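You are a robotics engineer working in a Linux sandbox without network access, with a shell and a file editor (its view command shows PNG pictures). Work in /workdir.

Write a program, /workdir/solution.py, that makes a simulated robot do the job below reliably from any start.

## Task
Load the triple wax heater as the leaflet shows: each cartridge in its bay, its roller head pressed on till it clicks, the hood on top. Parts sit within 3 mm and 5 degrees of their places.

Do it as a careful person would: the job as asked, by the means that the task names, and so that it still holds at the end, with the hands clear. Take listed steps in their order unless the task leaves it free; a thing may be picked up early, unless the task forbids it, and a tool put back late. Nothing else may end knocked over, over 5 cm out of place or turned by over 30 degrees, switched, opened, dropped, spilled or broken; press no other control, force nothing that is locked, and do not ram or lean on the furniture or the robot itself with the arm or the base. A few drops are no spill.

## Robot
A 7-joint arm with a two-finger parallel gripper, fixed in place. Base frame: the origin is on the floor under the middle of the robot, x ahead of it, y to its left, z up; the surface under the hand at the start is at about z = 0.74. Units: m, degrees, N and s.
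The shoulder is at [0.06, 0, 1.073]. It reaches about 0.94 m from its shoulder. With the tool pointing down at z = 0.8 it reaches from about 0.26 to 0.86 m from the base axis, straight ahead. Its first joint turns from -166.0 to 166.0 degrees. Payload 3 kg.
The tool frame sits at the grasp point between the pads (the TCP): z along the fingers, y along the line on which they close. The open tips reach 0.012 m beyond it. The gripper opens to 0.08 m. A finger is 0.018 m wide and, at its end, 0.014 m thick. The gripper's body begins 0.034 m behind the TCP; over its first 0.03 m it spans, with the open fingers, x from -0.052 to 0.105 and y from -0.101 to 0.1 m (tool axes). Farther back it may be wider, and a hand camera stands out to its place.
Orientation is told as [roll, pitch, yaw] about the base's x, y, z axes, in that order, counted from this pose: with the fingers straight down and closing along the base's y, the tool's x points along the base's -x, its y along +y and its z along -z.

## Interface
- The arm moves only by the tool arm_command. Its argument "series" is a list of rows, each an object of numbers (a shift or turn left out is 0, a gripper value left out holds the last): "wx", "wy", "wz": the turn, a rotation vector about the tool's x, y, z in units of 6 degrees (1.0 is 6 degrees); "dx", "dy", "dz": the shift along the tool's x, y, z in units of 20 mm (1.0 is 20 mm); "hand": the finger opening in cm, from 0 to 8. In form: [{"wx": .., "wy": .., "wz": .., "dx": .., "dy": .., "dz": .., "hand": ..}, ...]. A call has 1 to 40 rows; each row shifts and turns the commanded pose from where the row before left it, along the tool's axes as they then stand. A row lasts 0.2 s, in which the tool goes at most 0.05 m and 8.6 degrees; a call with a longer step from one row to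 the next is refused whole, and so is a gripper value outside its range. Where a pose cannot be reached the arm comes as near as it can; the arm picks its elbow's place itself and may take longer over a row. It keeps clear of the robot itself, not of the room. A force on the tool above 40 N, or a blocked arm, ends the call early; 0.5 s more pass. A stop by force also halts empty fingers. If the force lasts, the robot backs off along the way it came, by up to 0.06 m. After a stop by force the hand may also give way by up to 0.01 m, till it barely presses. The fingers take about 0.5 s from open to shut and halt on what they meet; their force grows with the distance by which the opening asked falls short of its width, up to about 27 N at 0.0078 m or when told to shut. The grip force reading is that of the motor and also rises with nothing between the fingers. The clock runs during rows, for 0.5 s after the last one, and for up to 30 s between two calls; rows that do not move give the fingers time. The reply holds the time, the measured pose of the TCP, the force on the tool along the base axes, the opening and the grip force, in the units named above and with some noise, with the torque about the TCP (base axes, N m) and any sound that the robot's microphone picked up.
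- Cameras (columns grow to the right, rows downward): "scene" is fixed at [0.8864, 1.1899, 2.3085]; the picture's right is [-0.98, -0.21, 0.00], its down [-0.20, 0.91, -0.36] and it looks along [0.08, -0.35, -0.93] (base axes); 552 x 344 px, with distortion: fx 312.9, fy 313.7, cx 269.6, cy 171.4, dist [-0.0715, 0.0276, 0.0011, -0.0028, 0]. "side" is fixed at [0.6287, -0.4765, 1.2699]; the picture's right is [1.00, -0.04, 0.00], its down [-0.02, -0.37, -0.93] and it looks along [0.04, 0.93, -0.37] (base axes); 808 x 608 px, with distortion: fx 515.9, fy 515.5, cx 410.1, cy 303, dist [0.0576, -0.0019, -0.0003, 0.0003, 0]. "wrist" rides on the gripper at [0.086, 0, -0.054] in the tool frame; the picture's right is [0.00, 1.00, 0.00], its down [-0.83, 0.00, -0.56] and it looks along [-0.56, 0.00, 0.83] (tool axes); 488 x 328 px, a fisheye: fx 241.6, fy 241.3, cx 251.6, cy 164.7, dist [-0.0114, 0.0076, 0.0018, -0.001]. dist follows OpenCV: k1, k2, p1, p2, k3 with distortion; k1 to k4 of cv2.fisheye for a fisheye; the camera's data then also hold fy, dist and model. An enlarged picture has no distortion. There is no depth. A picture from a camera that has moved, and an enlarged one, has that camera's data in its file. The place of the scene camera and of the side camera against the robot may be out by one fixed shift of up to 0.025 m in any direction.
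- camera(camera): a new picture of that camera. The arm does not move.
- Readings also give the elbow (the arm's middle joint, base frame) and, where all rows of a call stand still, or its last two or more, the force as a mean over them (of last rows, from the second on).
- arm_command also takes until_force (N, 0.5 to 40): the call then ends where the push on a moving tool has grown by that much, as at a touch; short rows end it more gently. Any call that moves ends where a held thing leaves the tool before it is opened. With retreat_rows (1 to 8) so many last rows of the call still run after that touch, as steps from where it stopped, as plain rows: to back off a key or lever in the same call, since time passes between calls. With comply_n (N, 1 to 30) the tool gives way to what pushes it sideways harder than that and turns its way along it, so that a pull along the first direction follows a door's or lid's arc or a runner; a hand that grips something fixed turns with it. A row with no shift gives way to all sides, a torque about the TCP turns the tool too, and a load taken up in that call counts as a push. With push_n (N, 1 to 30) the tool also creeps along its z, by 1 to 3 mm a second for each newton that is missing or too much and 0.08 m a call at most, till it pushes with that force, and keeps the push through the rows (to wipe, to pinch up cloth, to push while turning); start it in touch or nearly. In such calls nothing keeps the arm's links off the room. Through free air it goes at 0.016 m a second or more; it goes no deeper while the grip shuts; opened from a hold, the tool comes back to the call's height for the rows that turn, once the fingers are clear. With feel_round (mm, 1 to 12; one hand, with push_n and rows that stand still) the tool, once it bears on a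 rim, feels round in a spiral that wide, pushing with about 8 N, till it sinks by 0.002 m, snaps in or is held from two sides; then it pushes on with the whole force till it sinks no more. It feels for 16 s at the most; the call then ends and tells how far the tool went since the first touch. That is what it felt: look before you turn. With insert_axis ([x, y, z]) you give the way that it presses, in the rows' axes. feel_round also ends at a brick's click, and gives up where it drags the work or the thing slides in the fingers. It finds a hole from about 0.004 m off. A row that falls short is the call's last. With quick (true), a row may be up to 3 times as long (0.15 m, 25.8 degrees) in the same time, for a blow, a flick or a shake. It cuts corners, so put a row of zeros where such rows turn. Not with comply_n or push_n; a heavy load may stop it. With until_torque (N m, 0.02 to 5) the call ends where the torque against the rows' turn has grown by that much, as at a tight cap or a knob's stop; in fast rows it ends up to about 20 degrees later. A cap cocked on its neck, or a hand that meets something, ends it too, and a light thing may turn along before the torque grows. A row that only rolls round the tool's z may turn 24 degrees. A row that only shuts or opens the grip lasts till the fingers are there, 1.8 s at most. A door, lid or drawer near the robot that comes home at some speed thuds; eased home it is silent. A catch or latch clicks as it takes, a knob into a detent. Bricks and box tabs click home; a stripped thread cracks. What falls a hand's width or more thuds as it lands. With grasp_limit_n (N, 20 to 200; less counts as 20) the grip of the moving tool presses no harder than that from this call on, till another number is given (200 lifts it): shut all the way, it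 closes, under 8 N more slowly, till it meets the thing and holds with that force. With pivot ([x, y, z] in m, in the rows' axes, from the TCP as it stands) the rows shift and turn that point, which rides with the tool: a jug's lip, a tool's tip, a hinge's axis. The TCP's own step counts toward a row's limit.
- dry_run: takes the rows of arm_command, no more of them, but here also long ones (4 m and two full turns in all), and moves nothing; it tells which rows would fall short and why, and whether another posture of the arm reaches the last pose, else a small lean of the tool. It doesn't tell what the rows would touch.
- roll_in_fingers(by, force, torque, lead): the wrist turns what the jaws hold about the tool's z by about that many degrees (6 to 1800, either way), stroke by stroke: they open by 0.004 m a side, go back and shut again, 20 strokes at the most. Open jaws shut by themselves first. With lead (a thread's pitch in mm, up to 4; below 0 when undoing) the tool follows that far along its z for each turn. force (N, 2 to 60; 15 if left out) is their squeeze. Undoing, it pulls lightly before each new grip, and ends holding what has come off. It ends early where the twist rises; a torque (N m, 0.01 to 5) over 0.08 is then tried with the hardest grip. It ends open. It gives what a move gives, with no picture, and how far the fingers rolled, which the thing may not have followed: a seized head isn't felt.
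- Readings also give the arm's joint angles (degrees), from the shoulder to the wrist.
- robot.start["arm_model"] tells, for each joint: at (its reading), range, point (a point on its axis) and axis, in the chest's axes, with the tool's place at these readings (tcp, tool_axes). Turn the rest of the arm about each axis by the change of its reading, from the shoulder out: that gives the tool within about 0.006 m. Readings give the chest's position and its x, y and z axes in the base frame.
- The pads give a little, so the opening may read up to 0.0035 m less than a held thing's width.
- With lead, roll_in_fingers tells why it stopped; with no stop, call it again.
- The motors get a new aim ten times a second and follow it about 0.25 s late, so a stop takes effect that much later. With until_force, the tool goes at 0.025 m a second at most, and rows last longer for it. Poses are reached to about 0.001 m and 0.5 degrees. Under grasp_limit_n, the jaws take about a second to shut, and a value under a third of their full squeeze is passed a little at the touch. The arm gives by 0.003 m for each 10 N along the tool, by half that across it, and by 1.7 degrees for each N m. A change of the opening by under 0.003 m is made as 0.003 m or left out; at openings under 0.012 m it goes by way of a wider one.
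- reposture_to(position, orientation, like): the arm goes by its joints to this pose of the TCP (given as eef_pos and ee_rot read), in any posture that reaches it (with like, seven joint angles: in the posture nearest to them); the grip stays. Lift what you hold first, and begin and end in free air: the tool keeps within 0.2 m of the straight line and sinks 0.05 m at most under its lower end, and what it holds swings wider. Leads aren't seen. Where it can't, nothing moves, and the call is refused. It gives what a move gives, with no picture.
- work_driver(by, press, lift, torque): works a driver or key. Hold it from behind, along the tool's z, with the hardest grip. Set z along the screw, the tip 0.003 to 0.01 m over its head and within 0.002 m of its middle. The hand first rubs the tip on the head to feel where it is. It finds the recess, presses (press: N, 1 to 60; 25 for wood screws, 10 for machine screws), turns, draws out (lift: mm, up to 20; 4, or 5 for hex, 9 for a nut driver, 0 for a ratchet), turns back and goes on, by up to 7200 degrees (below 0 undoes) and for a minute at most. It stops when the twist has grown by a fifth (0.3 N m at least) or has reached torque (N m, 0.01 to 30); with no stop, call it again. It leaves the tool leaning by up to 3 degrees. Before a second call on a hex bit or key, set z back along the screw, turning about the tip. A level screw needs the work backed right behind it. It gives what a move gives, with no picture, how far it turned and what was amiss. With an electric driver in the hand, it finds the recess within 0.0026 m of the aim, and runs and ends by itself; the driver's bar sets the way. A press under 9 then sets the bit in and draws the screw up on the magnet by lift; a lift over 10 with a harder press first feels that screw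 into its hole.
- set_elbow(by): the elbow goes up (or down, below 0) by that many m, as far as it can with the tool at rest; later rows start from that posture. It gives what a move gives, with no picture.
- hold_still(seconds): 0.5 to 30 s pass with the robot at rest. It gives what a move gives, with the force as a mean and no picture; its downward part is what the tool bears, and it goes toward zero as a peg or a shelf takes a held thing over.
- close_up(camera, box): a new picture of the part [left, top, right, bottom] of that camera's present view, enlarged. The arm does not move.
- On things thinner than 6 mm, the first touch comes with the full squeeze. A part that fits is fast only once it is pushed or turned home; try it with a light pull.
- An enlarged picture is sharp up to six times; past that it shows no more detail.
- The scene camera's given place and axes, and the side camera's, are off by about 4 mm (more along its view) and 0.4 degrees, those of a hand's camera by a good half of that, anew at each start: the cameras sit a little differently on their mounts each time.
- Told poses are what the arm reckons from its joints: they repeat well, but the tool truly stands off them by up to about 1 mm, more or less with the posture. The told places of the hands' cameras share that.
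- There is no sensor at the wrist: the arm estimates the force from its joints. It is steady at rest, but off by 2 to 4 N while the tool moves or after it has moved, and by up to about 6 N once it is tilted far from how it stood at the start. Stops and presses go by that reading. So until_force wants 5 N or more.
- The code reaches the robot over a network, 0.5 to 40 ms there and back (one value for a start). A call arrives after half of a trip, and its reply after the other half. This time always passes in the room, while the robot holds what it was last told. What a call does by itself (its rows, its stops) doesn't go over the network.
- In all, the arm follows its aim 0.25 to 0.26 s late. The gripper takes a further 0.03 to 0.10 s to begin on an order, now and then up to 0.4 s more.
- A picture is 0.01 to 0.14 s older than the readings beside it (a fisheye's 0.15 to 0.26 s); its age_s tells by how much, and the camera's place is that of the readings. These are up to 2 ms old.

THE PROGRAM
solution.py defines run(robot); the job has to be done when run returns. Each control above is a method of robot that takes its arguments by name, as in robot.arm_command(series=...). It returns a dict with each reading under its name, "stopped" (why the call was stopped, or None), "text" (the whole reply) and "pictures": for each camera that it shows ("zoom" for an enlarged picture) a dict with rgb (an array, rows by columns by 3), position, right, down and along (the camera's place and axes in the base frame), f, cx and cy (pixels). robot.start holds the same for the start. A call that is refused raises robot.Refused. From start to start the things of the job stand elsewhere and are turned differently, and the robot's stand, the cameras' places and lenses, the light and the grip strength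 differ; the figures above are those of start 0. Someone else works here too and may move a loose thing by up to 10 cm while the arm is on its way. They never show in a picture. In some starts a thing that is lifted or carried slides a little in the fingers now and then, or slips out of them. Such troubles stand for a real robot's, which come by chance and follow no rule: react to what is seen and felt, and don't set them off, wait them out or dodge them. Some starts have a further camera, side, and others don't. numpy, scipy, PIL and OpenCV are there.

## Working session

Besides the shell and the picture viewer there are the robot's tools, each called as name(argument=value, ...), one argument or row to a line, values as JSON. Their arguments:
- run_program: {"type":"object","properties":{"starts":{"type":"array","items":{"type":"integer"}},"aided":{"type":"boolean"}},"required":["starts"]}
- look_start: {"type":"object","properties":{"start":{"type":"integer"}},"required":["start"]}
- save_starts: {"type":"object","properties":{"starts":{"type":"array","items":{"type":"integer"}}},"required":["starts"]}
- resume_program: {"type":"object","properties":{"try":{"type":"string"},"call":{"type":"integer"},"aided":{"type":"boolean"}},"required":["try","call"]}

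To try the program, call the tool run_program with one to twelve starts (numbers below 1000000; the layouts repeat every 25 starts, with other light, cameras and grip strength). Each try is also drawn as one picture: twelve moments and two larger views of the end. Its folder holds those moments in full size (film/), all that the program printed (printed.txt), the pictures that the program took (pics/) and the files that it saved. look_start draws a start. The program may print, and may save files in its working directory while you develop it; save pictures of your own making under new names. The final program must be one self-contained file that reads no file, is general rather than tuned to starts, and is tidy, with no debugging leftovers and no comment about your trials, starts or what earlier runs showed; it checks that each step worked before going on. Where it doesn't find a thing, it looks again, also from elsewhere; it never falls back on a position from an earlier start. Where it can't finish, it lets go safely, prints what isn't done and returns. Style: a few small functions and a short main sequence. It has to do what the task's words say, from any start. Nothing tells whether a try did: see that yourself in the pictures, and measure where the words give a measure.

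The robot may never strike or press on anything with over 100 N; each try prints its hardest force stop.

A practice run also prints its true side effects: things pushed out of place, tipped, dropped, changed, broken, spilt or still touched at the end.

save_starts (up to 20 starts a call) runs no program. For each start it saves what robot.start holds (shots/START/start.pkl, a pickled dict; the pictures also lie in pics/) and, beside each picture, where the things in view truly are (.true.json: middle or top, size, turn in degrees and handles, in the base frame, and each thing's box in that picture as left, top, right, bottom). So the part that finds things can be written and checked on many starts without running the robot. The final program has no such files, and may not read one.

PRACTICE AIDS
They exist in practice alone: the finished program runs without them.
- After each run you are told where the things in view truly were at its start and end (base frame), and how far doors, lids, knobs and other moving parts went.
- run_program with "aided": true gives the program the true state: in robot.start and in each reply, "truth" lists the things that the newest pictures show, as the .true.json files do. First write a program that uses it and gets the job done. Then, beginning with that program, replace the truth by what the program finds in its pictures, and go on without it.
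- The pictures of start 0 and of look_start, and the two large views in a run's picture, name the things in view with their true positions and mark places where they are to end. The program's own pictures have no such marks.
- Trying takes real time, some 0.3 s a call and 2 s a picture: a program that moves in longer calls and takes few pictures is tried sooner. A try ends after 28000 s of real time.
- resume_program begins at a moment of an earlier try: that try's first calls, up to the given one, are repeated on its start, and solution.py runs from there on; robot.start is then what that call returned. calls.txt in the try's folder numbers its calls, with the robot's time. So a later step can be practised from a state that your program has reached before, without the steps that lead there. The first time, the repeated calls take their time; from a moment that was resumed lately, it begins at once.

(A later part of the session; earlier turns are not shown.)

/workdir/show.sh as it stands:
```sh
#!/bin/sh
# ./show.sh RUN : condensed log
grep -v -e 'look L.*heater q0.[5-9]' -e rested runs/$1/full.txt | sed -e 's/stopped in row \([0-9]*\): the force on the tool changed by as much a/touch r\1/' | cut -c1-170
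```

run_program(
  starts=[50,55,58,59,61,62,65],
  aided=true,
)

```text
start 50: the program ran to its end; ended at 630 s after 368 calls; force stops 0; side effects: none; picture: runs/018_start50/film.png
truly, at the start (base frame, m): triple wax heater middle [0.414, 0.416, 0.782], turned -37.0 degrees; honey wax cartridge middle [0.272, 0.661, 0.803], turned -45.0 degrees; rose wax cartridge middle [0.192, 0.577, 0.752], turned -59.0 degrees; aloe wax cartridge middle [0.09, 0.796, 0.752], turned 34.0 degrees; clear hood middle [0.789, 0.278, 0.797], turned 2.0 degrees; wide roller head middle [0.639, 0.166, 0.751], turned 142.0 degrees; narrow roller head middle [0.537, 0.28, 0.757], turned -163.0 degrees; medium roller head middle [0.59, 0.347, 0.76], turned -30.0 degrees
truly, at the end (base frame, m): triple wax heater middle [0.414, 0.416, 0.782], turned -37.0 degrees; honey wax cartridge middle [0.361, 0.457, 0.809], turned -37.0 degrees; rose wax cartridge middle [0.414, 0.416, 0.809], turned 143.0 degrees; aloe wax cartridge middle [0.466, 0.376, 0.809], turned 142.0 degrees; clear hood middle [0.413, 0.416, 0.866], turned 143.0 degrees; wide roller head middle [0.361, 0.457, 0.871], turned 142.0 degrees; narrow roller head middle [0.414, 0.416, 0.87], turned -38.0 degrees; medium roller head middle [0.466, 0.376, 0.871], turned -38.0 degrees; wax heater leaflet middle [0.636, 0.62, 0.873], turned -50.0 degrees; cartridge board middle [0.272, 0.661, 0.752], turned -45.0 degrees; roller head board middle [0.668, 0.279, 0.744], turned -45.0 degrees
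The heater is loaded. real 1649 cpu 124 rss 414

start 55: the program ran to its end; ended at 1058 s after 657 calls; force stops 0; side effects: none; picture: runs/018_start55/film.png
truly, at the start (base frame, m): triple wax heater middle [0.556, 0.169, 0.782], turned 174.0 degrees; honey wax cartridge middle [0.527, 0.381, 0.794], turned 25.0 degrees; rose wax cartridge middle [0.645, 0.39, 0.803], turned 1.0 degrees; aloe wax cartridge middle [0.525, 0.547, 0.794], turned -157.0 degrees; clear hood middle [0.66, -0.125, 0.797], turned -90.0 degrees; wide roller head middle [0.522, -0.215, 0.753], turned -90.0 degrees; narrow roller head middle [0.578, 0.027, 0.752], turned -155.0 degrees; medium roller head middle [0.55, -0.104, 0.76], turned 104.0 degrees; cartridge board middle [0.61, 0.425, 0.752], turned -90.0 degrees
truly, at the end (base frame, m): triple wax heater middle [0.556, 0.169, 0.782], turned 174.0 degrees; honey wax cartridge middle [0.622, 0.162, 0.809], turned -6.0 degrees; rose wax cartridge middle [0.557, 0.169, 0.809], turned -6.0 degrees; aloe wax cartridge middle [0.491, 0.177, 0.809], turned 174.0 degrees; clear hood middle [0.557, 0.169, 0.866], turned -6.0 degrees; wide roller head middle [0.622, 0.162, 0.87], turned 174.0 degrees; narrow roller head middle [0.557, 0.169, 0.87], turned 174.0 degrees; medium roller head middle [0.491, 0.177, 0.87], turned 173.0 degrees; wax heater leaflet middle [0.839, 0.191, 0.873], turned -94.0 degrees; cartridge board middle [0.611, 0.425, 0.752], turned -90.0 degrees; roller head board middle [0.62, -0.125, 0.744], turned -90.0 degrees
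Looking again: the wide head has moved.
Looking again: the rose cartridge slipped out of the fingers.
Looking again: the rose cartridge slipped out of the fingers.
Looking again: the rose cartridge slipped out of the fingers.
Looking again: the wide head has moved.
Looking again: the wide head has moved.
Looking again: the wide head has moved.
Looking again: the medium head slipped out of the fingers.
The heater is loaded. real 2469 cpu 211 rss 423

start 58: the program ran to its end; ended at 535 s after 330 calls; force stops 0; side effects: none; picture: runs/018_start58/film.png
truly, at the start (base frame, m): triple wax heater middle [0.285, 0.566, 0.782], turned -86.0 degrees; honey wax cartridge middle [0.152, 0.671, 0.794], turned 79.0 degrees; rose wax cartridge middle [0.192, 0.742, 0.803], turned -45.0 degrees; aloe wax cartridge middle [0.07, 0.717, 0.752], turned -176.0 degrees; clear hood middle [0.628, 0.375, 0.797], turned -44.0 degrees; wide roller head middle [0.578, 0.328, 0.76], turned -150.0 degrees; narrow roller head middle [0.439, 0.427, 0.761], turned -152.0 degrees; medium roller head middle [0.472, 0.378, 0.76], turned -123.0 degrees; roller head board middle [0.527, 0.421, 0.744], turned -45.0 degrees
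truly, at the end (base frame, m): triple wax heater middle [0.285, 0.567, 0.782], turned -86.0 degrees; honey wax cartridge middle [0.281, 0.633, 0.809], turned 94.0 degrees; rose wax cartridge middle [0.285, 0.567, 0.809], turned -86.0 degrees; aloe wax cartridge middle [0.289, 0.5, 0.809], turned -86.0 degrees; clear hood middle [0.285, 0.568, 0.866], turned -86.0 degrees; wide roller head middle [0.281, 0.633, 0.87], turned -86.0 degrees; narrow roller head middle [0.285, 0.567, 0.87], turned -86.0 degrees; medium roller head middle [0.289, 0.5, 0.87], turned -86.0 degrees; wax heater leaflet middle [0.54, 0.753, 0.873], turned -44.0 degrees; cartridge board middle [0.131, 0.803, 0.752], turned -45.0 degrees; roller head board middle [0.527, 0.421, 0.744], turned -45.0 degrees
The heater is loaded. real 1430 cpu 150 rss 436

start 59: the program ran to its end; ended at 433 s after 260 calls; force stops 1, the hardest at 58 N; side effects: none; picture: runs/018_start59/film.png
truly, at the start (base frame, m): triple wax heater middle [0.372, 0.453, 0.782], turned -51.0 degrees; honey wax cartridge middle [0.237, 0.697, 0.803], turned -45.0 degrees; rose wax cartridge middle [0.296, 0.589, 0.803], turned 39.0 degrees; aloe wax cartridge middle [0.128, 0.693, 0.794], turned -70.0 degrees; clear hood middle [0.769, 0.314, 0.792], turned -54.0 degrees; wide roller head middle [0.645, 0.175, 0.757], turned -7.0 degrees; narrow roller head middle [0.569, 0.34, 0.761], turned -73.0 degrees; medium roller head middle [0.548, 0.244, 0.753], turned -8.0 degrees; cartridge board middle [0.237, 0.697, 0.752], turned -45.0 degrees
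truly, at the end (base frame, m): triple wax heater middle [0.372, 0.453, 0.782], turned -51.0 degrees; honey wax cartridge middle [0.331, 0.504, 0.809], turned -51.0 degrees; rose wax cartridge middle [0.372, 0.453, 0.809], turned -51.0 degrees; aloe wax cartridge middle [0.414, 0.402, 0.809], turned -51.0 degrees; clear hood middle [0.373, 0.453, 0.866], turned 129.0 degrees; wide roller head middle [0.331, 0.505, 0.871], turned -50.0 degrees; narrow roller head middle [0.372, 0.453, 0.871], turned -51.0 degrees; medium roller head middle [0.414, 0.402, 0.871], turned 130.0 degrees; wax heater leaflet middle [0.591, 0.678, 0.873], turned -37.0 degrees; cartridge board middle [0.237, 0.697, 0.752], turned -45.0 degrees; roller head board middle [0.633, 0.315, 0.744], turned -45.0 degrees
The heater is loaded. real 1112 cpu 109 rss 420

start 61: the program ran to its end; ended at 568 s after 334 calls; force stops 1, the hardest at 40 N; side effects: none; picture: runs/018_start61/film.png
truly, at the start (base frame, m): triple wax heater middle [0.466, 0.541, 0.782], turned 180.0 degrees; honey wax cartridge middle [0.308, 0.767, 0.803], turned -45.0 degrees; rose wax cartridge middle [0.387, 0.684, 0.803], turned -50.0 degrees; aloe wax cartridge middle [0.233, 0.75, 0.794], turned 115.0 degrees; clear hood middle [0.832, 0.356, 0.796], turned 149.0 degrees; wide roller head middle [0.726, 0.33, 0.76], turned 110.0 degrees; narrow roller head middle [0.546, 0.401, 0.753], turned -66.0 degrees; medium roller head middle [0.627, 0.332, 0.757], turned -168.0 degrees; roller head board middle [0.704, 0.385, 0.744], turned -45.0 degrees
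truly, at the end (base frame, m): triple wax heater middle [0.466, 0.541, 0.782], turned 180.0 degrees; honey wax cartridge middle [0.533, 0.541, 0.809], turned 0.0 degrees; rose wax cartridge middle [0.467, 0.541, 0.809], turned 179.0 degrees; aloe wax cartridge middle [0.4, 0.542, 0.809], turned 0.0 degrees; clear hood middle [0.466, 0.541, 0.866], turned -1.0 degrees; wide roller head middle [0.533, 0.541, 0.87], turned -1.0 degrees; narrow roller head middle [0.467, 0.541, 0.87], turned 0.0 degrees; medium roller head middle [0.401, 0.542, 0.87], turned 0.0 degrees; wax heater leaflet middle [0.569, 0.767, 0.873], turned -47.0 degrees; cartridge board middle [0.307, 0.767, 0.752], turned -45.0 degrees; roller head board middle [0.704, 0.385, 0.744], turned -45.0 degrees
The heater is loaded. real 1462 cpu 125 rss 442

start 62: the program ran to its end; ended at 777 s after 492 calls; force stops 0; side effects: none; picture: runs/018_start62/film.png
truly, at the start (base frame, m): triple wax heater middle [0.34, 0.557, 0.782], turned -31.0 degrees; honey wax cartridge middle [0.169, 0.733, 0.794], turned 170.0 degrees; rose wax cartridge middle [0.262, 0.742, 0.803], turned -45.0 degrees; aloe wax cartridge middle [0.095, 0.784, 0.794], turned -138.0 degrees; clear hood middle [0.624, 0.453, 0.797], turned -44.0 degrees; wide roller head middle [0.649, 0.322, 0.76], turned -24.0 degrees; narrow roller head middle [0.449, 0.416, 0.754], turned -110.0 degrees; medium roller head middle [0.563, 0.39, 0.766], turned -44.0 degrees
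truly, at the end (base frame, m): triple wax heater middle [0.34, 0.557, 0.782], turned -31.0 degrees; honey wax cartridge middle [0.284, 0.591, 0.809], turned 148.0 degrees; rose wax cartridge middle [0.34, 0.556, 0.809], turned 149.0 degrees; aloe wax cartridge middle [0.397, 0.523, 0.809], turned -31.0 degrees; clear hood middle [0.339, 0.557, 0.866], turned -31.0 degrees; wide roller head middle [0.284, 0.591, 0.871], turned 149.0 degrees; narrow roller head middle [0.34, 0.556, 0.87], turned 149.0 degrees; medium roller head middle [0.397, 0.523, 0.87], turned 149.0 degrees; cartridge board middle [0.202, 0.803, 0.752], turned -45.0 degrees; roller head board middle [0.596, 0.424, 0.744], turned -44.0 degrees; wax heater leaflet middle [0.643, 0.762, 0.873], turned -39.0 degrees
Looking again: the rose cartridge slipped out of the fingers.
Looking again: the rose cartridge has been slid aside.
Looking again: the rose cartridge slipped out of the fingers.
Looking again: the narrow head slipped out of the fingers.
The heater is loaded. real 1791 cpu 149 rss 451

start 65: the program ran to its end; ended at 1262 s after 638 calls; force stops 0; side effects: none; picture: runs/018_start65/film.png
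truly, at the start (base frame, m): triple wax heater middle [0.482, 0.479, 0.782], turned 68.0 degrees; honey wax cartridge middle [0.283, 0.621, 0.794], turned -121.0 degrees; rose wax cartridge middle [0.335, 0.674, 0.803], turned -46.0 degrees; aloe wax cartridge middle [0.147, 0.765, 0.794], turned -21.0 degrees; clear hood middle [0.697, 0.378, 0.797], turned -45.0 degrees; wide roller head middle [0.749, 0.238, 0.757], turned 151.0 degrees; narrow roller head middle [0.573, 0.377, 0.766], turned -45.0 degrees; medium roller head middle [0.583, 0.292, 0.755], turned -83.0 degrees; cartridge board middle [0.275, 0.735, 0.752], turned -46.0 degrees
truly, at the end (base frame, m): triple wax heater middle [0.482, 0.479, 0.782], turned 68.0 degrees; honey wax cartridge middle [0.458, 0.418, 0.809], turned -112.0 degrees; rose wax cartridge middle [0.482, 0.479, 0.809], turned -112.0 degrees; aloe wax cartridge middle [0.507, 0.541, 0.809], turned -112.0 degrees; clear hood middle [0.683, 0.344, 0.797], turned -44.0 degrees; wide roller head middle [0.458, 0.419, 0.87], turned 68.0 degrees; narrow roller head middle [0.612, 0.348, 0.766], turned -38.0 degrees; medium roller head middle [0.508, 0.542, 0.871], turned 69.0 degrees; roller head board middle [0.668, 0.35, 0.744], turned -45.0 degrees; wax heater leaflet middle [0.625, 0.717, 0.873], turned -47.0 degrees
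Looking again: the hood does not come up as planned.
Looking again: no grasp of the narrow head holds up to a look.
Looking again: the narrow head has been slid aside.
Looking again: the narrow head has been slid aside.
Looking again: no grasp of the narrow head holds up to a look.
Looking again: no grasp of the narrow head holds up to a look.
Looking again: no grasp of the narrow head holds up to a look.
Looking again: no grasp of the narrow head holds up to a look.
Looking again: the narrow head has been slid aside.
Looking again: the narrow head has been slid aside.
DEV CAP; left: ['hood', 'narrow head'] real 2773 cpu 511 rss 831
```

```bash
cd /workdir && ./show.sh 018_start65 | grep -v '^         '
```

```text
[  45] survey #41 mount [ 0.7 -1.8 -1.9 -0.2  0.2 -0.1]
[  62]    look L26 #46 honey cartridge q0.79 0.94 d0.6mm 0.1deg err(-0.1 0.2 -0.0 y0.3 t0.0)
[  65] TAKE #47 honey cartridge t0 c1.1 w25/45 l0>0 SEAT q [ 59.  33.  13. 101. -10.  47.  17.]
[  72]    holds 25 25.4
[  75]    look L28 #55 honey cartridge q0.72 0.93 d1.0mm 1.0deg err(-0.1 0.8 -0.1 y0.4 t1.0)
[  79]    look L30 #58 honey cartridge q0.71 0.90 d0.5mm 0.4deg err(0.4 1.1 -0.3 y-0.1 t-0.4)
[  85]    push -> -0.9
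[  85]    let go #60 off [-3.   0.5 -0.9] [ 0.2  0.5 -0.1] [-3.3, -2.8, 24.5]
[  89]    seat L32 honey cartridge True q0.74 0.84 dz 0.6 click False
[  89] SEATED honey cartridge
[  96]    look L34 #69 rose cartridge q0.76 0.85 d0.7mm 0.3deg err(0.6 0.3 -0.0 y0.4 t0.0)
[  99] TAKE #70 rose cartridge t0 c0.9 w25/45 l3>3 SEAT q [ 54.  46.  20.  79. -20.  60. -56.]
[ 106]    holds 25 25.5
[ 110]    look L36 #78 rose cartridge q0.82 0.91 d0.4mm 0.6deg err(0.6 -0.2 -0.5 y0.0 t0.6)
[ 114]    look L38 #81 rose cartridge q0.82 0.87 d0.3mm 0.3deg err(-0.3 -0.0 -0.3 y0.1 t-0.9)
[ 121]    push -> -0.7
[ 121]    let go #83 off [-2.4  0.9 -0.7] [ 0.1  0.9 -0.1] [-7.9, -7.4, 23.9]
[ 125]    seat L40 rose cartridge True q0.80 0.84 dz 0.7 click False
[ 125] SEATED rose cartridge
[ 132]    look L42 #92 aloe cartridge q0.80 0.94 d0.6mm 0.3deg err(-0.0 0.2 -0.0 y0.2 t0.0)
[ 135] TAKE #93 aloe cartridge t0 c1.0 w25/45 l3>3 SEAT q [ 69.  58.  25.  62. -26.  66. -64.]
[ 142]    holds 25 25.9
[ 147]    look L44 #101 aloe cartridge q0.77 0.92 d0.9mm 0.8deg err(-0.3 1.0 -0.3 y0.3 t0.2)
[ 151]    look L46 #104 aloe cartridge q0.72 0.94 d0.3mm 0.2deg err(-0.3 0.1 -0.8 y-0.3 t-0.6)
[ 157]    push -> -0.3
[ 157]    let go #106 off [ 1.  -0.3 -0.3] [ 0.  -0.3 -0.2] [-8.6, -8.8, 21.8]
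[ 161]    seat L48 aloe cartridge True q0.65 0.87 dz -0.2 click False
[ 161] SEATED aloe cartridge
[ 169]    look L50 #116 wide head q0.86 0.86 d0.7mm 0.7deg err(0.0 1.1 -0.3 y-0.1 t-0.5)
[ 172] TAKE #117 wide head t105 c24.2 w54/74 l16>14 t100 [0.6  0.14] q [  8.  53.  10.  76.   9.  56. -51.]
[ 180]    holds 54 26.4
[ 186]    look L52 #125 wide head q0.15 0.93 d1.0mm 0.4deg err(-0.2 0.5 -0.8 y-0.1 t0.1)
[ 189]    let go #127 off [-0.  -0.1 -0.2] [0.1 0.3 0.2] [0.0, 1.6, 1.3]
[ 203]    look L54 #134 wide head q0.69 0.93 d4.3mm 11.2deg err(0.6 0.2 0.3 y0.2 t1.2)
[ 206] TAKE #135 wide head t111 c14.0 w54/74 l36>57 t18 [0.6 0.1] q [  -6.   38.   11.  105.   25.   62. -142.]
[ 213]    holds 54 25.4
[ 218]    look L56 #143 wide head q0.71 0.90 d1.8mm 0.9deg err(0.2 -0.5 0.7 y-0.2 t-0.2)
[ 222]    let go #145 off [0.3 0.  0.7] [-0.3 -0.4 -0.3] [-0.4, -1.1, 5.8]
[ 232]    look L58 #152 wide head q0.52 0.80 d6.1mm 0.4deg err(-0.4 0.6 0.8 y-0.4 t0.1)
[ 236] TAKE #153 wide head t0 c1.4 w24/44 l3>3 SEAT q [ 27.  28. -15. 124.  12.  32. -16.]
[ 243]    holds 23 26.2
[ 247]    look L60 #161 wide head q0.64 0.78 d0.3mm 0.5deg err(-0.7 -0.3 -0.1 y0.4 t0.5)
[ 252]    look L62 #164 wide head q0.61 0.80 d0.3mm 0.2deg err(-0.4 -0.5 0.2 y-0.1 t0.1)
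[ 255]   #166 ['heard: snap'] touch r4 [-0.1, -0.5, 3.7]
[ 257]    push -> -0.7
[ 257]    let go #166 off [ 0.4 -0.4 -0.7] [0.  0.3 0.2] [-0.1, -0.5, 3.7]
[ 259]    seat L64 wide head True q0.64 0.82 dz 1.0 click True
[ 259] SEATED wide head
[ 268]    look L66 #175 medium head q0.85 0.93 d0.6mm 1.1deg err(-0.0 0.1 -0.2 y-0.6 t1.3)
[ 271] TAKE #176 medium head t116 c23.4 w54/74 l10>20 t100 [0.56 0.18] q [ 34.  32.  -7. 114.  24.  36.   3.]
[ 278]    holds 54 25.6
[ 283]    look L68 #184 medium head q0.87 0.94 d1.0mm 0.3deg err(0.2 0.0 -0.4 y-0.3 t1.7)
[ 285]   #186 [] touch r4 [-1.4, -0.3, -0.3]
[ 287]    let go #186 off [ 0.5  0.1 -0.5] [ 0.2  0.3 -0.1] [-1.4, -0.3, -0.3]
[ 294]    look L70 #192 medium head q0.80 0.94 d3.3mm 10.4deg err(0.8 -0.5 0.1 y-0.0 t0.4)
[ 297] TAKE #193 medium head t110 c13.9 w54/74 l35>57 t18 [0.56 0.14] q [  -8.   26.   19.  130.   56.   33. -132.]
[ 304]    holds 54 26.3
[ 311]    look L72 #201 medium head q0.85 0.92 d0.5mm 0.7deg err(-0.0 -0.3 0.2 y-0.2 t-0.7)
[ 315]    let go #203 off [0.4 0.6 0.4] [-0.1  0.1  0.2] [-0.9, -0.9, 4.4]
[ 326]    look L74 #210 medium head q0.74 0.81 d4.7mm 0.6deg err(0.4 0.7 0.5 y-0.4 t0.1)
[ 330] TAKE #211 medium head t0 c1.5 w24/44 l3>3 SEAT q [ 19.  24.  -3. 130.   4.  29.  12.]
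[ 336]    holds 23 26.5
[ 340]    look L76 #219 medium head q0.69 0.88 d0.5mm 0.3deg err(-0.2 -0.3 -0.2 y0.1 t0.4)
[ 345]    look L78 #222 medium head q0.70 0.87 d0.8mm 0.1deg err(-0.3 -0.6 0.2 y0.0 t-0.8)
[ 349]   #224 ['heard: snap'] touch r4 [-3.9, -4.5, 4.8]
[ 351]    push -> -0.1
[ 351]    let go #224 off [-0.4 -0.4 -0.1] [-0.1 -0.1  0.3] [-3.9, -4.5, 4.8]
[ 354]    seat L80 medium head True q0.71 0.84 dz 1.6 click True
[ 354] SEATED medium head
[ 363]    look L82 #233 hood q0.73 0.82 d1.0mm 0.3deg err(0.2 0.9 -1.0 y0.0 t0.0)
[ 367] TAKE #234 hood t0 c7.0 w20/40 l0>0 t0 [0.6  0.14] q [ 23.  46.  11.  76. -10.  58. -39.]
Looking again: the hood does not come up as planned.
[ 390] elbow [67.5, 28.3, 42.2, 79.9, -15.5, 78.2, 98.4] -> [74.4, 25.7, 32.4, 80.3, -10.2, 77.3, 95.6] None
[ 406] survey #259 mount [ 0.7 -1.8 -1.9 -0.2  0.2 -0.1]
[ 421]    look L90 #264 narrow head q0.87 0.85 d2.4mm 1.1deg err(0.7 0.4 0.5 y-0.0 t0.0)
[ 431]    look L92 #268 narrow head q0.87 0.83 d0.5mm 0.0deg err(1.2 0.5 0.5 y-0.0 t0.0)
[ 442]    look L94 #272 narrow head q0.84 0.86 d0.1mm 0.0deg err(1.1 0.5 0.5 y0.0 t0.0)
[ 452]    look L96 #276 narrow head q0.84 0.83 d0.5mm 0.0deg err(0.6 0.6 0.5 y0.1 t0.0)
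[ 464]    look L98 #280 narrow head q0.89 0.85 d0.5mm 0.2deg err(1.0 0.3 0.5 y-0.1 t0.0)
[ 475]    look L100 #284 narrow head q0.87 0.89 d0.5mm 0.2deg err(0.6 0.5 0.5 y0.1 t0.0)
Looking again: no grasp of the narrow head holds up to a look.
[ 510] survey #307 mount [ 0.7 -1.8 -1.9 -0.2  0.2 -0.1]
[ 524]    look L109 #312 narrow head q0.88 0.85 d0.5mm 0.5deg err(0.9 0.6 0.5 y-0.0 t0.0)
[ 534]    look L111 #316 narrow head q0.89 0.88 d0.8mm 0.0deg err(0.2 0.3 0.5 y-0.0 t0.0)
[ 544]    look L113 #320 narrow head q0.88 0.90 d0.9mm 0.2deg err(1.1 0.4 0.5 y0.2 t0.0)
[ 553]    look L115 #324 narrow head q0.88 0.92 d0.7mm 0.0deg err(0.7 -0.1 0.5 y0.2 t0.0)
[ 562]    look L117 #328 narrow head q0.88 0.86 d0.9mm 0.2deg err(0.8 0.7 0.5 y0.0 t0.0)
[ 572] TAKE #329 narrow head t0 c4.6 w0/0 l50>50 t0 [0.6  0.36] q [ 20.  31.  10. 115.  72.  44. -32.]
Looking again: the narrow head has been slid aside.
[ 613] survey #355 mount [ 0.7 -1.8 -1.9 -0.2  0.2 -0.1]
[ 629]    look L126 #360 narrow head q0.83 0.83 d0.4mm 0.3deg err(0.7 0.4 0.5 y-0.0 t0.0)
[ 641]    look L128 #364 narrow head q0.90 0.90 d0.3mm 0.1deg err(0.4 0.3 0.5 y0.0 t0.0)
[ 649]    look L130 #368 narrow head q0.88 0.88 d0.1mm 0.1deg err(0.5 0.2 0.5 y-0.1 t0.0)
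[ 657] TAKE #369 narrow head t0 c5.3 w0/0 l49>49 t0 [0.63 0.35] q [ 21.  30.   9. 116.  75.  42. -60.]
Looking again: the narrow head has been slid aside.
[ 698] survey #395 mount [ 0.7 -1.8 -1.9 -0.2  0.2 -0.1]
[ 712]    look L139 #400 narrow head q0.87 0.88 d0.6mm 0.3deg err(0.9 0.3 0.5 y0.1 t0.0)
[ 723]    look L141 #404 narrow head q0.83 0.85 d0.2mm 0.2deg err(0.8 0.4 0.5 y-0.1 t0.0)
[ 734]    look L143 #408 narrow head q0.84 0.82 d0.3mm 0.2deg err(1.0 0.5 0.5 y0.1 t0.0)
[ 746]    look L145 #412 narrow head q0.89 0.91 d0.2mm 0.1deg err(0.8 0.5 0.5 y-0.0 t0.0)
[ 760]    look L147 #416 narrow head q0.86 0.82 d0.2mm 0.1deg err(0.6 0.6 0.5 y-0.1 t0.0)
[ 776]    look L149 #421 narrow head q0.84 0.84 d0.2mm 0.1deg err(0.8 0.5 0.5 y-0.0 t0.0)
Looking again: no grasp of the narrow head holds up to a look.
[ 814] survey #444 mount [ 0.7 -1.8 -1.9 -0.2  0.2 -0.1]
[ 829]    look L158 #449 narrow head q0.86 0.89 d1.1mm 0.8deg err(0.6 0.1 0.5 y-0.4 t0.0)
[ 836]    look L160 #453 narrow head q0.86 0.90 d0.2mm 0.7deg err(0.6 0.3 0.5 y0.2 t0.0)
[ 846]    look L162 #457 narrow head q0.85 0.86 d0.3mm 0.2deg err(0.8 0.4 0.5 y-0.0 t0.0)
[ 858]    look L164 #461 narrow head q0.85 0.86 d0.1mm 0.1deg err(0.9 0.3 0.5 y-0.1 t0.0)
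[ 871]    look L166 #465 narrow head q0.86 0.81 d0.2mm 0.1deg err(0.7 0.4 0.5 y0.0 t0.0)
[ 881]    look L168 #469 narrow head q0.86 0.86 d0.3mm 0.1deg err(0.9 0.2 0.5 y-0.1 t0.0)
Looking again: no grasp of the narrow head holds up to a look.
[ 919] survey #492 mount [ 0.7 -1.8 -1.9 -0.2  0.2 -0.1]
[ 935]    look L177 #497 narrow head q0.85 0.84 d1.0mm 0.5deg err(0.7 0.6 0.5 y-0.1 t0.0)
[ 945]    look L179 #501 narrow head q0.82 0.81 d0.6mm 0.4deg err(1.1 0.2 0.5 y-0.4 t0.0)
[ 957]    look L181 #505 narrow head q0.86 0.89 d0.5mm 0.5deg err(0.7 0.6 0.5 y0.0 t0.0)
[ 967]    look L183 #509 narrow head q0.85 0.88 d0.6mm 0.1deg err(1.0 0.2 0.5 y-0.0 t0.0)
[ 978]    look L185 #513 narrow head q0.90 0.87 d0.1mm 0.2deg err(0.9 0.2 0.5 y-0.2 t0.0)
[ 990]    look L187 #517 narrow head q0.86 0.86 d0.2mm 0.2deg err(0.8 0.3 0.5 y-0.0 t0.0)
Looking again: no grasp of the narrow head holds up to a look.
[1027] survey #540 mount [ 0.7 -1.8 -1.9 -0.2  0.2 -0.1]
[1039]    look L196 #545 narrow head q0.88 0.90 d0.2mm 0.2deg err(1.0 0.5 0.5 y0.1 t0.0)
[1047]    look L198 #549 narrow head q0.88 0.92 d0.2mm 0.0deg err(0.8 0.4 0.5 y0.1 t0.0)
[1057]    look L200 #553 narrow head q0.84 0.81 d0.5mm 0.1deg err(1.1 0.8 0.5 y0.0 t0.0)
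[1067]    look L202 #557 narrow head q0.83 0.87 d0.3mm 0.1deg err(0.9 0.7 0.5 y-0.1 t0.0)
[1080]    look L204 #561 narrow head q0.86 0.87 d0.8mm 0.0deg err(0.7 -0.1 0.5 y-0.1 t0.0)
[1090]    look L206 #565 narrow head q0.84 0.87 d0.9mm 0.3deg err(0.8 0.8 0.5 y0.2 t0.0)
Looking again: no grasp of the narrow head holds up to a look.
[1127] survey #588 mount [ 0.7 -1.8 -1.9 -0.2  0.2 -0.1]
[1143]    look L215 #593 narrow head q0.87 0.90 d0.7mm 0.5deg err(0.7 0.3 0.5 y0.2 t0.0)
[1159]    look L217 #597 narrow head q0.85 0.88 d0.3mm 0.6deg err(1.0 0.4 0.5 y-0.3 t0.0)
[1168] TAKE #598 narrow head t0 c4.1 w0/0 l51>51 t0 [0.62 0.33] q [  12.   33.   22.  116.   75.   36. -177.]
Looking again: the narrow head has been slid aside.
[1209] survey #624 mount [ 0.7 -1.8 -1.9 -0.2  0.2 -0.1]
[1231]    look L226 #630 narrow head q0.87 0.79 d0.5mm 0.4deg err(0.3 0.3 0.5 y0.1 t0.0)
[1246]    look L228 #634 narrow head q0.81 0.85 d0.3mm 0.2deg err(0.0 0.1 0.5 y0.3 t0.0)
[1256] TAKE #635 narrow head t0 c2.7 w0/0 l45>45 t0 [0.63 0.33] q [ 32.  29.   2. 117.  89.  31. -21.]
Looking again: the narrow head has been slid aside.
DEV CAP; left: ['hood', 'narrow head']
```

View /workdir/runs/018_start65/film.png

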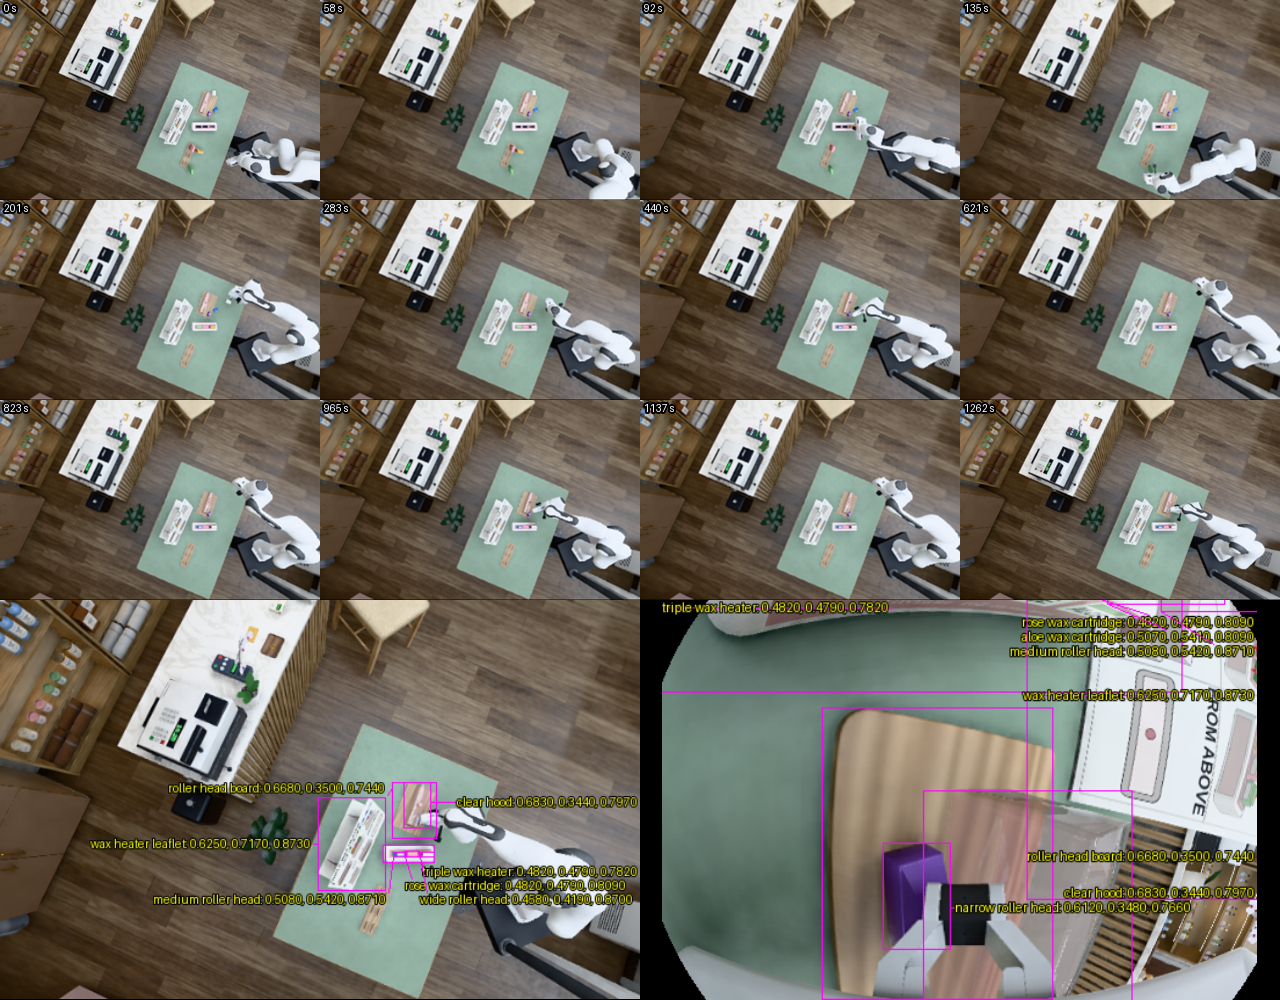

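```bash
cd /workdir && grep -A11 'survey #259' runs/018_start65/full.txt; grep -A12 'survey #41 ' runs/018_start65/full.txt; ./show.sh 018_start55 | grep -v '^         ' | grep -v 'look L'
```

```text
[ 406] survey #259 mount [ 0.7 -1.8 -1.9 -0.2  0.2 -0.1]
         heater [0.482 0.48  0.818] t0 q0.68 0.71 err(0.5 0.7 0.1 y-0.1 t0.1)
         leaflet [0.628 0.719 0.871] t0 q0.77 0.55 err(2.5 2.2 -0.7 y-0.3 t0.0)
         roller board [0.669 0.35  0.744] t0 q0.84 0.65 err(1.1 0.0 -0.1 y0.0 t0.0)
         cartridge board [0.275 0.735 0.752] t0 q0.86 0.69 err(0.2 0.2 -0.5 y0.4 t0.1)
         hood [0.684 0.349 0.794] t1 q0.79 0.39 err(0.8 4.5 -3.6 y1.0 t1.2)
         narrow head [0.575 0.378 0.765] t1 q0.87 0.69 err(2.1 0.6 -1.5 y-0.7 t0.9)
[ 421]    look L90 #264 narrow head q0.87 0.85 d2.4mm 1.1deg err(0.7 0.4 0.5 y-0.0 t0.0)
[ 431]    look L92 #268 narrow head q0.87 0.83 d0.5mm 0.0deg err(1.2 0.5 0.5 y-0.0 t0.0)
[ 442]    look L94 #272 narrow head q0.84 0.86 d0.1mm 0.0deg err(1.1 0.5 0.5 y0.0 t0.0)
[ 452]    look L96 #276 narrow head q0.84 0.83 d0.5mm 0.0deg err(0.6 0.6 0.5 y0.1 t0.0)
[ 464]    look L98 #280 narrow head q0.89 0.85 d0.5mm 0.2deg err(1.0 0.3 0.5 y-0.1 t0.0)
[  45] survey #41 mount [ 0.7 -1.8 -1.9 -0.2  0.2 -0.1]
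         heater [0.482 0.48  0.786] t0 q0.73 0.73 err(-0.2 0.7 0.3 y-0.0 t0.0)
         leaflet [0.628 0.719 0.872] t0 q0.77 0.55 
         roller board [0.67  0.35  0.744] t0 q0.87 0.66 err(1.5 -0.1 -0.0 y0.0 t0.0)
         cartridge board [0.275 0.734 0.752] t0 q0.77 0.74 err(0.3 -0.7 0.2 y0.5 t0.1)
         honey cartridge [0.283 0.622 0.795] t0 q0.76 0.71 err(-0.2 0.8 0.1 y0.4 t0.1)
         rose cartridge [0.335 0.675 0.804] t0 q0.77 0.70 err(0.2 0.8 0.2 y0.4 t0.3)
         aloe cartridge [0.147 0.766 0.795] t0 q0.71 0.73 err(-0.1 0.8 0.3 y-0.0 t0.2)
         hood [0.697 0.379 0.797] t0 q0.81 0.65 err(-0.3 1.3 -0.4 y-0.2 t0.2)
         medium head [0.582 0.293 0.755] t115 q0.81 0.66 err(0.0 0.7 -0.1 y-0.4 t0.2)
         narrow head [0.574 0.378 0.767] t0 q0.85 0.65 err(1.0 1.1 0.2 y0.1 t0.1)
         wide head [0.749 0.24  0.757] t105 q0.75 0.52 err(0.1 1.6 0.3 y-0.3 t-0.5)
[  62]    look L26 #46 honey cartridge q0.79 0.94 d0.6mm 0.1deg err(-0.1 0.2 -0.0 y0.3 t0.0)
[  42] survey #42 mount [-0.2 -1.6  2.4  0.   0.1 -0.2]
[  64] TAKE #48 honey cartridge t0 c0.9 w25/45 l3>3 SEAT q [ 35.  25.   5. 113.  -2.  44.  16.]
[  70]    holds 25 39.2
[  84]    push -> -0.7
[  84]    let go #61 off [ 1.5  0.8 -0.7] [ 0.1  0.  -0.1] [-3.9, -1.6, 23.4]
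[  88]    seat L33 honey cartridge True q0.76 0.84 dz -0.1 click False
[  88] SEATED honey cartridge
[  95] TAKE #71 rose cartridge t0 c0.9 w25/45 l0>0 SEAT q [34. 39. -0. 90.  0. 52. 32.]
[ 103]    holds 25 39.4
Looking again: the wide head has moved.
[ 115]   #86 [] touch r6 [0.2, 1.0, 1.6]
[ 119]    let go #86 off [ 137.5 -195.6  -15.1] [  0.2   0.1 -13.5] [0.2, 1.0, 1.6]
[ 154] survey #113 mount [-0.2 -1.6  2.4  0.   0.1 -0.2]
[ 165] TAKE #119 rose cartridge t0 c1.2 w25/45 l3>3 SEAT q [ 39.  16.   6. 129.   2.  37.  62.]
[ 170]   #123 [] stopped in row 4: the held thing left the tool; the commande [-0.6, -0.9, -1.8]
Looking again: the rose cartridge slipped out of the fingers.
[ 201] survey #143 mount [-0.2 -1.6  2.4  0.   0.1 -0.2]
[ 218] TAKE #154 rose cartridge t90 c7.7 w25/45 l60>30 t0 [0.44 0.38] q [ 59.  29.  15. 129. -79.  70. -24.]
[ 225]    holds 25 38.8
[ 225]   #160 ['heard: thud'] stopped in row 5: the held thing left the tool; the commande [2.6, 2.9, 2.9]
Looking again: the rose cartridge slipped out of the fingers.
[ 262] survey #181 mount [-0.2 -1.6  2.4  0.   0.1 -0.2]
[ 275] TAKE #187 rose cartridge t89 c8.5 w56/76 l32>57 t0 [0.44 0.38] q [ 52.  39.  20. 105. -49.  63. -35.]
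[ 283]    holds 56 39.1
[ 294]    let go #197 off [-0.6 -0.2 -0.5] [0.  0.3 0. ] [-1.3, 1.2, -3.0]
[ 299] elbow [-7.4, 36.6, 41.0, 110.5, 27.5, 72.4, -132.5] -> [13.2, 30.4, 17.9, 109.3, 39.6, 78.7, -140.5] None
[ 310] TAKE #206 rose cartridge t0 c1.1 w25/45 l0>0 SEAT q [ 42.  16.   3. 130.  -1.  35. -14.]
[ 317]    holds 25 38.8
[ 317]   #212 ['heard: thud'] stopped in row 6: the held thing left the tool; the commande [0.3, 0.3, -0.8]
Looking again: the rose cartridge slipped out of the fingers.
[ 351] survey #235 mount [-0.2 -1.6  2.4  0.   0.1 -0.2]
[ 361] TAKE #241 rose cartridge t89 c10.6 w56/65 l22>69 t0 [0.44 0.38] q [ 39.  43.   7.  92. -24.  64.  -8.]
[ 368]    holds 56 39.2
[ 380]    let go #251 off [-0.6  0.7  0. ] [0.  0.3 0.1] [-0.4, 2.3, -0.5]
[ 384] elbow [-12.1, 47.0, 44.5, 105.3, 27.6, 79.4, -132.2] -> [8.0, 38.5, 21.0, 103.8, 42.1, 87.4, -141.7] None
[ 397] TAKE #260 rose cartridge t0 c1.1 w25/45 l0>0 SEAT q [ 39.  16.   6. 130.  -3.  34. -12.]
[ 403]    holds 25 38.9
Looking again: the wide head has moved.
[ 417]   #275 [] touch r6 [0.6, 0.8, -1.2]
[ 421]    let go #275 off [ 138.8 -197.4  -15. ] [ -0.3   0.  -13.4] [0.6, 0.8, -1.2]
[ 457] survey #302 mount [-0.2 -1.6  2.4  0.   0.1 -0.2]
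[ 468] TAKE #308 rose cartridge t0 c1.2 w25/45 l3>3 SEAT q [ 42.  16.   3. 129.   3.  37.  61.]
[ 474]    holds 25 39.4
Looking again: the wide head has moved.
[ 493]   #323 [] touch r6 [-0.3, 1.7, 1.6]
[ 497]    let go #323 off [-138.9  196.5  -14.7] [ -0.    0.  -13.6] [-0.3, 1.7, 1.6]
[ 539] survey #350 mount [-0.2 -1.6  2.4  0.   0.1 -0.2]
[ 550] TAKE #356 rose cartridge t0 c1.1 w25/45 l0>0 SEAT q [ 49.  16.  -4. 130.   2.  34.  64.]
[ 556]    holds 25 38.7
Looking again: the wide head has moved.
[ 569]   #371 [] touch r6 [-3.2, 1.2, -0.5]
[ 573]    let go #371 off [ 138.9 -196.4  -14.6] [ -0.3   0.  -13.5] [-3.2, 1.2, -0.5]
[ 609] survey #398 mount [-0.2 -1.6  2.4  0.   0.1 -0.2]
[ 620] TAKE #404 rose cartridge t0 c1.1 w25/45 l0>0 SEAT q [ 46.  15.  -1. 130.   1.  34.  64.]
[ 626]    holds 16 39.1
[ 639]   #420 [] touch r8 [-1.5, 0.0, 0.4]
[ 643]    push -> -0.6
[ 643]    let go #420 off [ 1.1  0.2 -0.6] [ 0.1 -0.  -0.2] [-1.5, 0.0, 0.4]
[ 646]    seat L134 rose cartridge True q0.80 0.87 dz 1.0 click False
[ 646] SEATED rose cartridge
[ 656] TAKE #429 aloe cartridge t0 c1.1 w25/45 l0>0 SEAT q [48. 42.  2. 85. -2. 52. 27.]
[ 662]    holds 25 39.4
[ 672]   #442 [] touch r8 [-2.2, -0.5, 0.3]
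[ 676]    push -> -0.6
[ 676]    let go #442 off [ 2.7  1.2 -0.5] [ 0.2 -0.2  0.2] [-2.2, -0.5, 0.3]
[ 679]    seat L142 aloe cartridge True q0.73 0.84 dz 1.2 click False
[ 679] SEATED aloe cartridge
[ 689] TAKE #452 wide head t120 c18.5 w54/74 l39>54 t27 [ 0.4  -0.22] q [   2.   22.  -24.  136.  127.   25. -141.]
[ 696]    holds 53 38.8
[ 707]   #462 [] touch r4 [-3.0, -1.1, -1.4]
[ 709]    let go #462 off [0.5 1.2 1.2] [-0.1 -0.2  0.1] [-3.0, -1.1, -1.4]
[ 714] elbow [-2.7, 37.8, -37.0, 113.6, 25.0, 92.3, -7.3] -> [-17.6, 33.0, -21.0, 114.2, 17.4, 89.3, -0.5] None
[ 725] TAKE #471 wide head t0 c2.4 w24/44 l9>9 SEAT q [-16.  13. -16. 151. -14.  20. -58.]
[ 732]    holds 23 39.4
[ 746]   #484 ['heard: snap'] touch r3 [-3.0, 0.9, 2.3]
[ 748]    push -> 0.1
[ 748]    let go #484 off [ 0.3 -0.2  0.1] [0.1 0.1 0.2] [-3.0, 0.9, 2.3]
[ 751]    seat L154 wide head True q0.64 0.75 dz 0.2 click True
[ 751] SEATED wide head
[ 764] TAKE #494 narrow head t115 c24.4 w54/74 l14>2 t100 [0.44 0.38] q [  3.  23.   0. 131. -30.  28. -85.]
[ 772]    holds 54 38.7
[ 782]   #504 [] touch r4 [-1.3, 0.1, 1.3]
[ 784]    let go #504 off [ 0.3  0.5 -0.5] [ 0.1 -0.   0. ] [-1.3, 0.1, 1.3]
[ 800] TAKE #511 narrow head t110 c14.7 w54/74 l32>57 t21 [0.44 0.38] q [ -20.   52.   56.  117.  -18.   48. -106.]
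[ 807]    holds 53 39.2
[ 807] elbow [-21.9, 49.5, 58.5, 118.4, -16.2, 49.2, -106.2] -> [14.0, 29.6, 21.8, 117.8, 23.8, 51.3, -133.1] None
[ 816]   #522 [] touch r4 [1.5, 6.2, 5.9]
[ 818]    let go #522 off [-0.1  0.9  1. ] [-0.   0.1  0.2] [1.5, 6.2, 5.9]
[ 832] TAKE #530 narrow head t0 c1.7 w24/44 l3>3 SEAT q [ 52.  26.  -7. 127.   6.  31.   2.]
[ 838]    holds 23 39.1
[ 853]   #543 ['heard: snap'] touch r4 [-4.4, 0.3, 1.8]
[ 855]    push -> -0.1
[ 855]    let go #543 off [-1.1 -0.4 -0.1] [ 0.1 -0.   0.4] [-4.4, 0.3, 1.8]
[ 857]    seat L170 narrow head True q0.78 0.78 dz -0.6 click True
[ 857] SEATED narrow head
[ 874] TAKE #553 medium head t110 c25.7 w54/74 l2>8 t100 [ 0.4  -0.22] q [  4.  19. -14. 137.   8.  27. -31.]
[ 882]    holds 54 39.0
[ 891]   #563 [] touch r4 [-0.6, -0.1, -0.8]
[ 893]    let go #563 off [-0.6  0.4 -0.4] [-0.2 -0.1 -0. ] [-0.6, -0.1, -0.8]
[ 907] TAKE #570 medium head t110 c14.6 w54/74 l35>57 t18 [ 0.4  -0.22] q [ -34.    9.    1.  154.  141.   20. -162.]
[ 914]    holds 53 39.2
[ 926]   #581 [] touch r4 [0.0, 0.4, -2.7]
[ 928]    let go #581 off [0.  0.8 1.1] [-0.3  0.   0.2] [0.0, 0.4, -2.7]
[ 942] TAKE #589 medium head t0 c2.6 w24/44 l9>9 SEAT q [-26.  12.  -7. 151. -21.  20. -53.]
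[ 948]   #593 [] stopped in row 4: the held thing left the tool; the commande [-1.3, 1.2, -0.6]
Looking again: the medium head slipped out of the fingers.
[ 977] survey #610 mount [-0.2 -1.6  2.4  0.   0.1 -0.2]
[ 988] TAKE #616 medium head t0 c2.9 w24/44 l9>9 SEAT q [-42.  12.   8. 152. -34.  19. -59.]
[ 994]    holds 23 39.4
[1007]   #629 ['heard: snap'] touch r3 [-1.9, -0.7, -0.8]
[1008]    push -> -0.3
[1008]    let go #629 off [-0.5 -0.6 -0.3] [-0.2  0.1 -0. ] [-1.9, -0.7, -0.8]
[1011]    seat L193 medium head True q0.71 0.78 dz 1.2 click True
[1011] SEATED medium head
[1026] TAKE #639 hood t0 c1.2 w20/40 l0>0 SEAT q [-30.  25.  19. 113. -12.  43.  -4.]
[1033]    holds 19 38.7
[1050]   #652 [] touch r3 [-2.4, 2.2, 1.0]
[1051]    push -> 0.1
[1051]    let go #652 off [-0.1 -0.6  0.1] [-0.   0.1  0.2] [-2.4, 2.2, 1.0]
[1054]    seat L201 hood True q0.61 0.79 dz 0.3 click False
[1054] SEATED hood
The heater is loaded.
```

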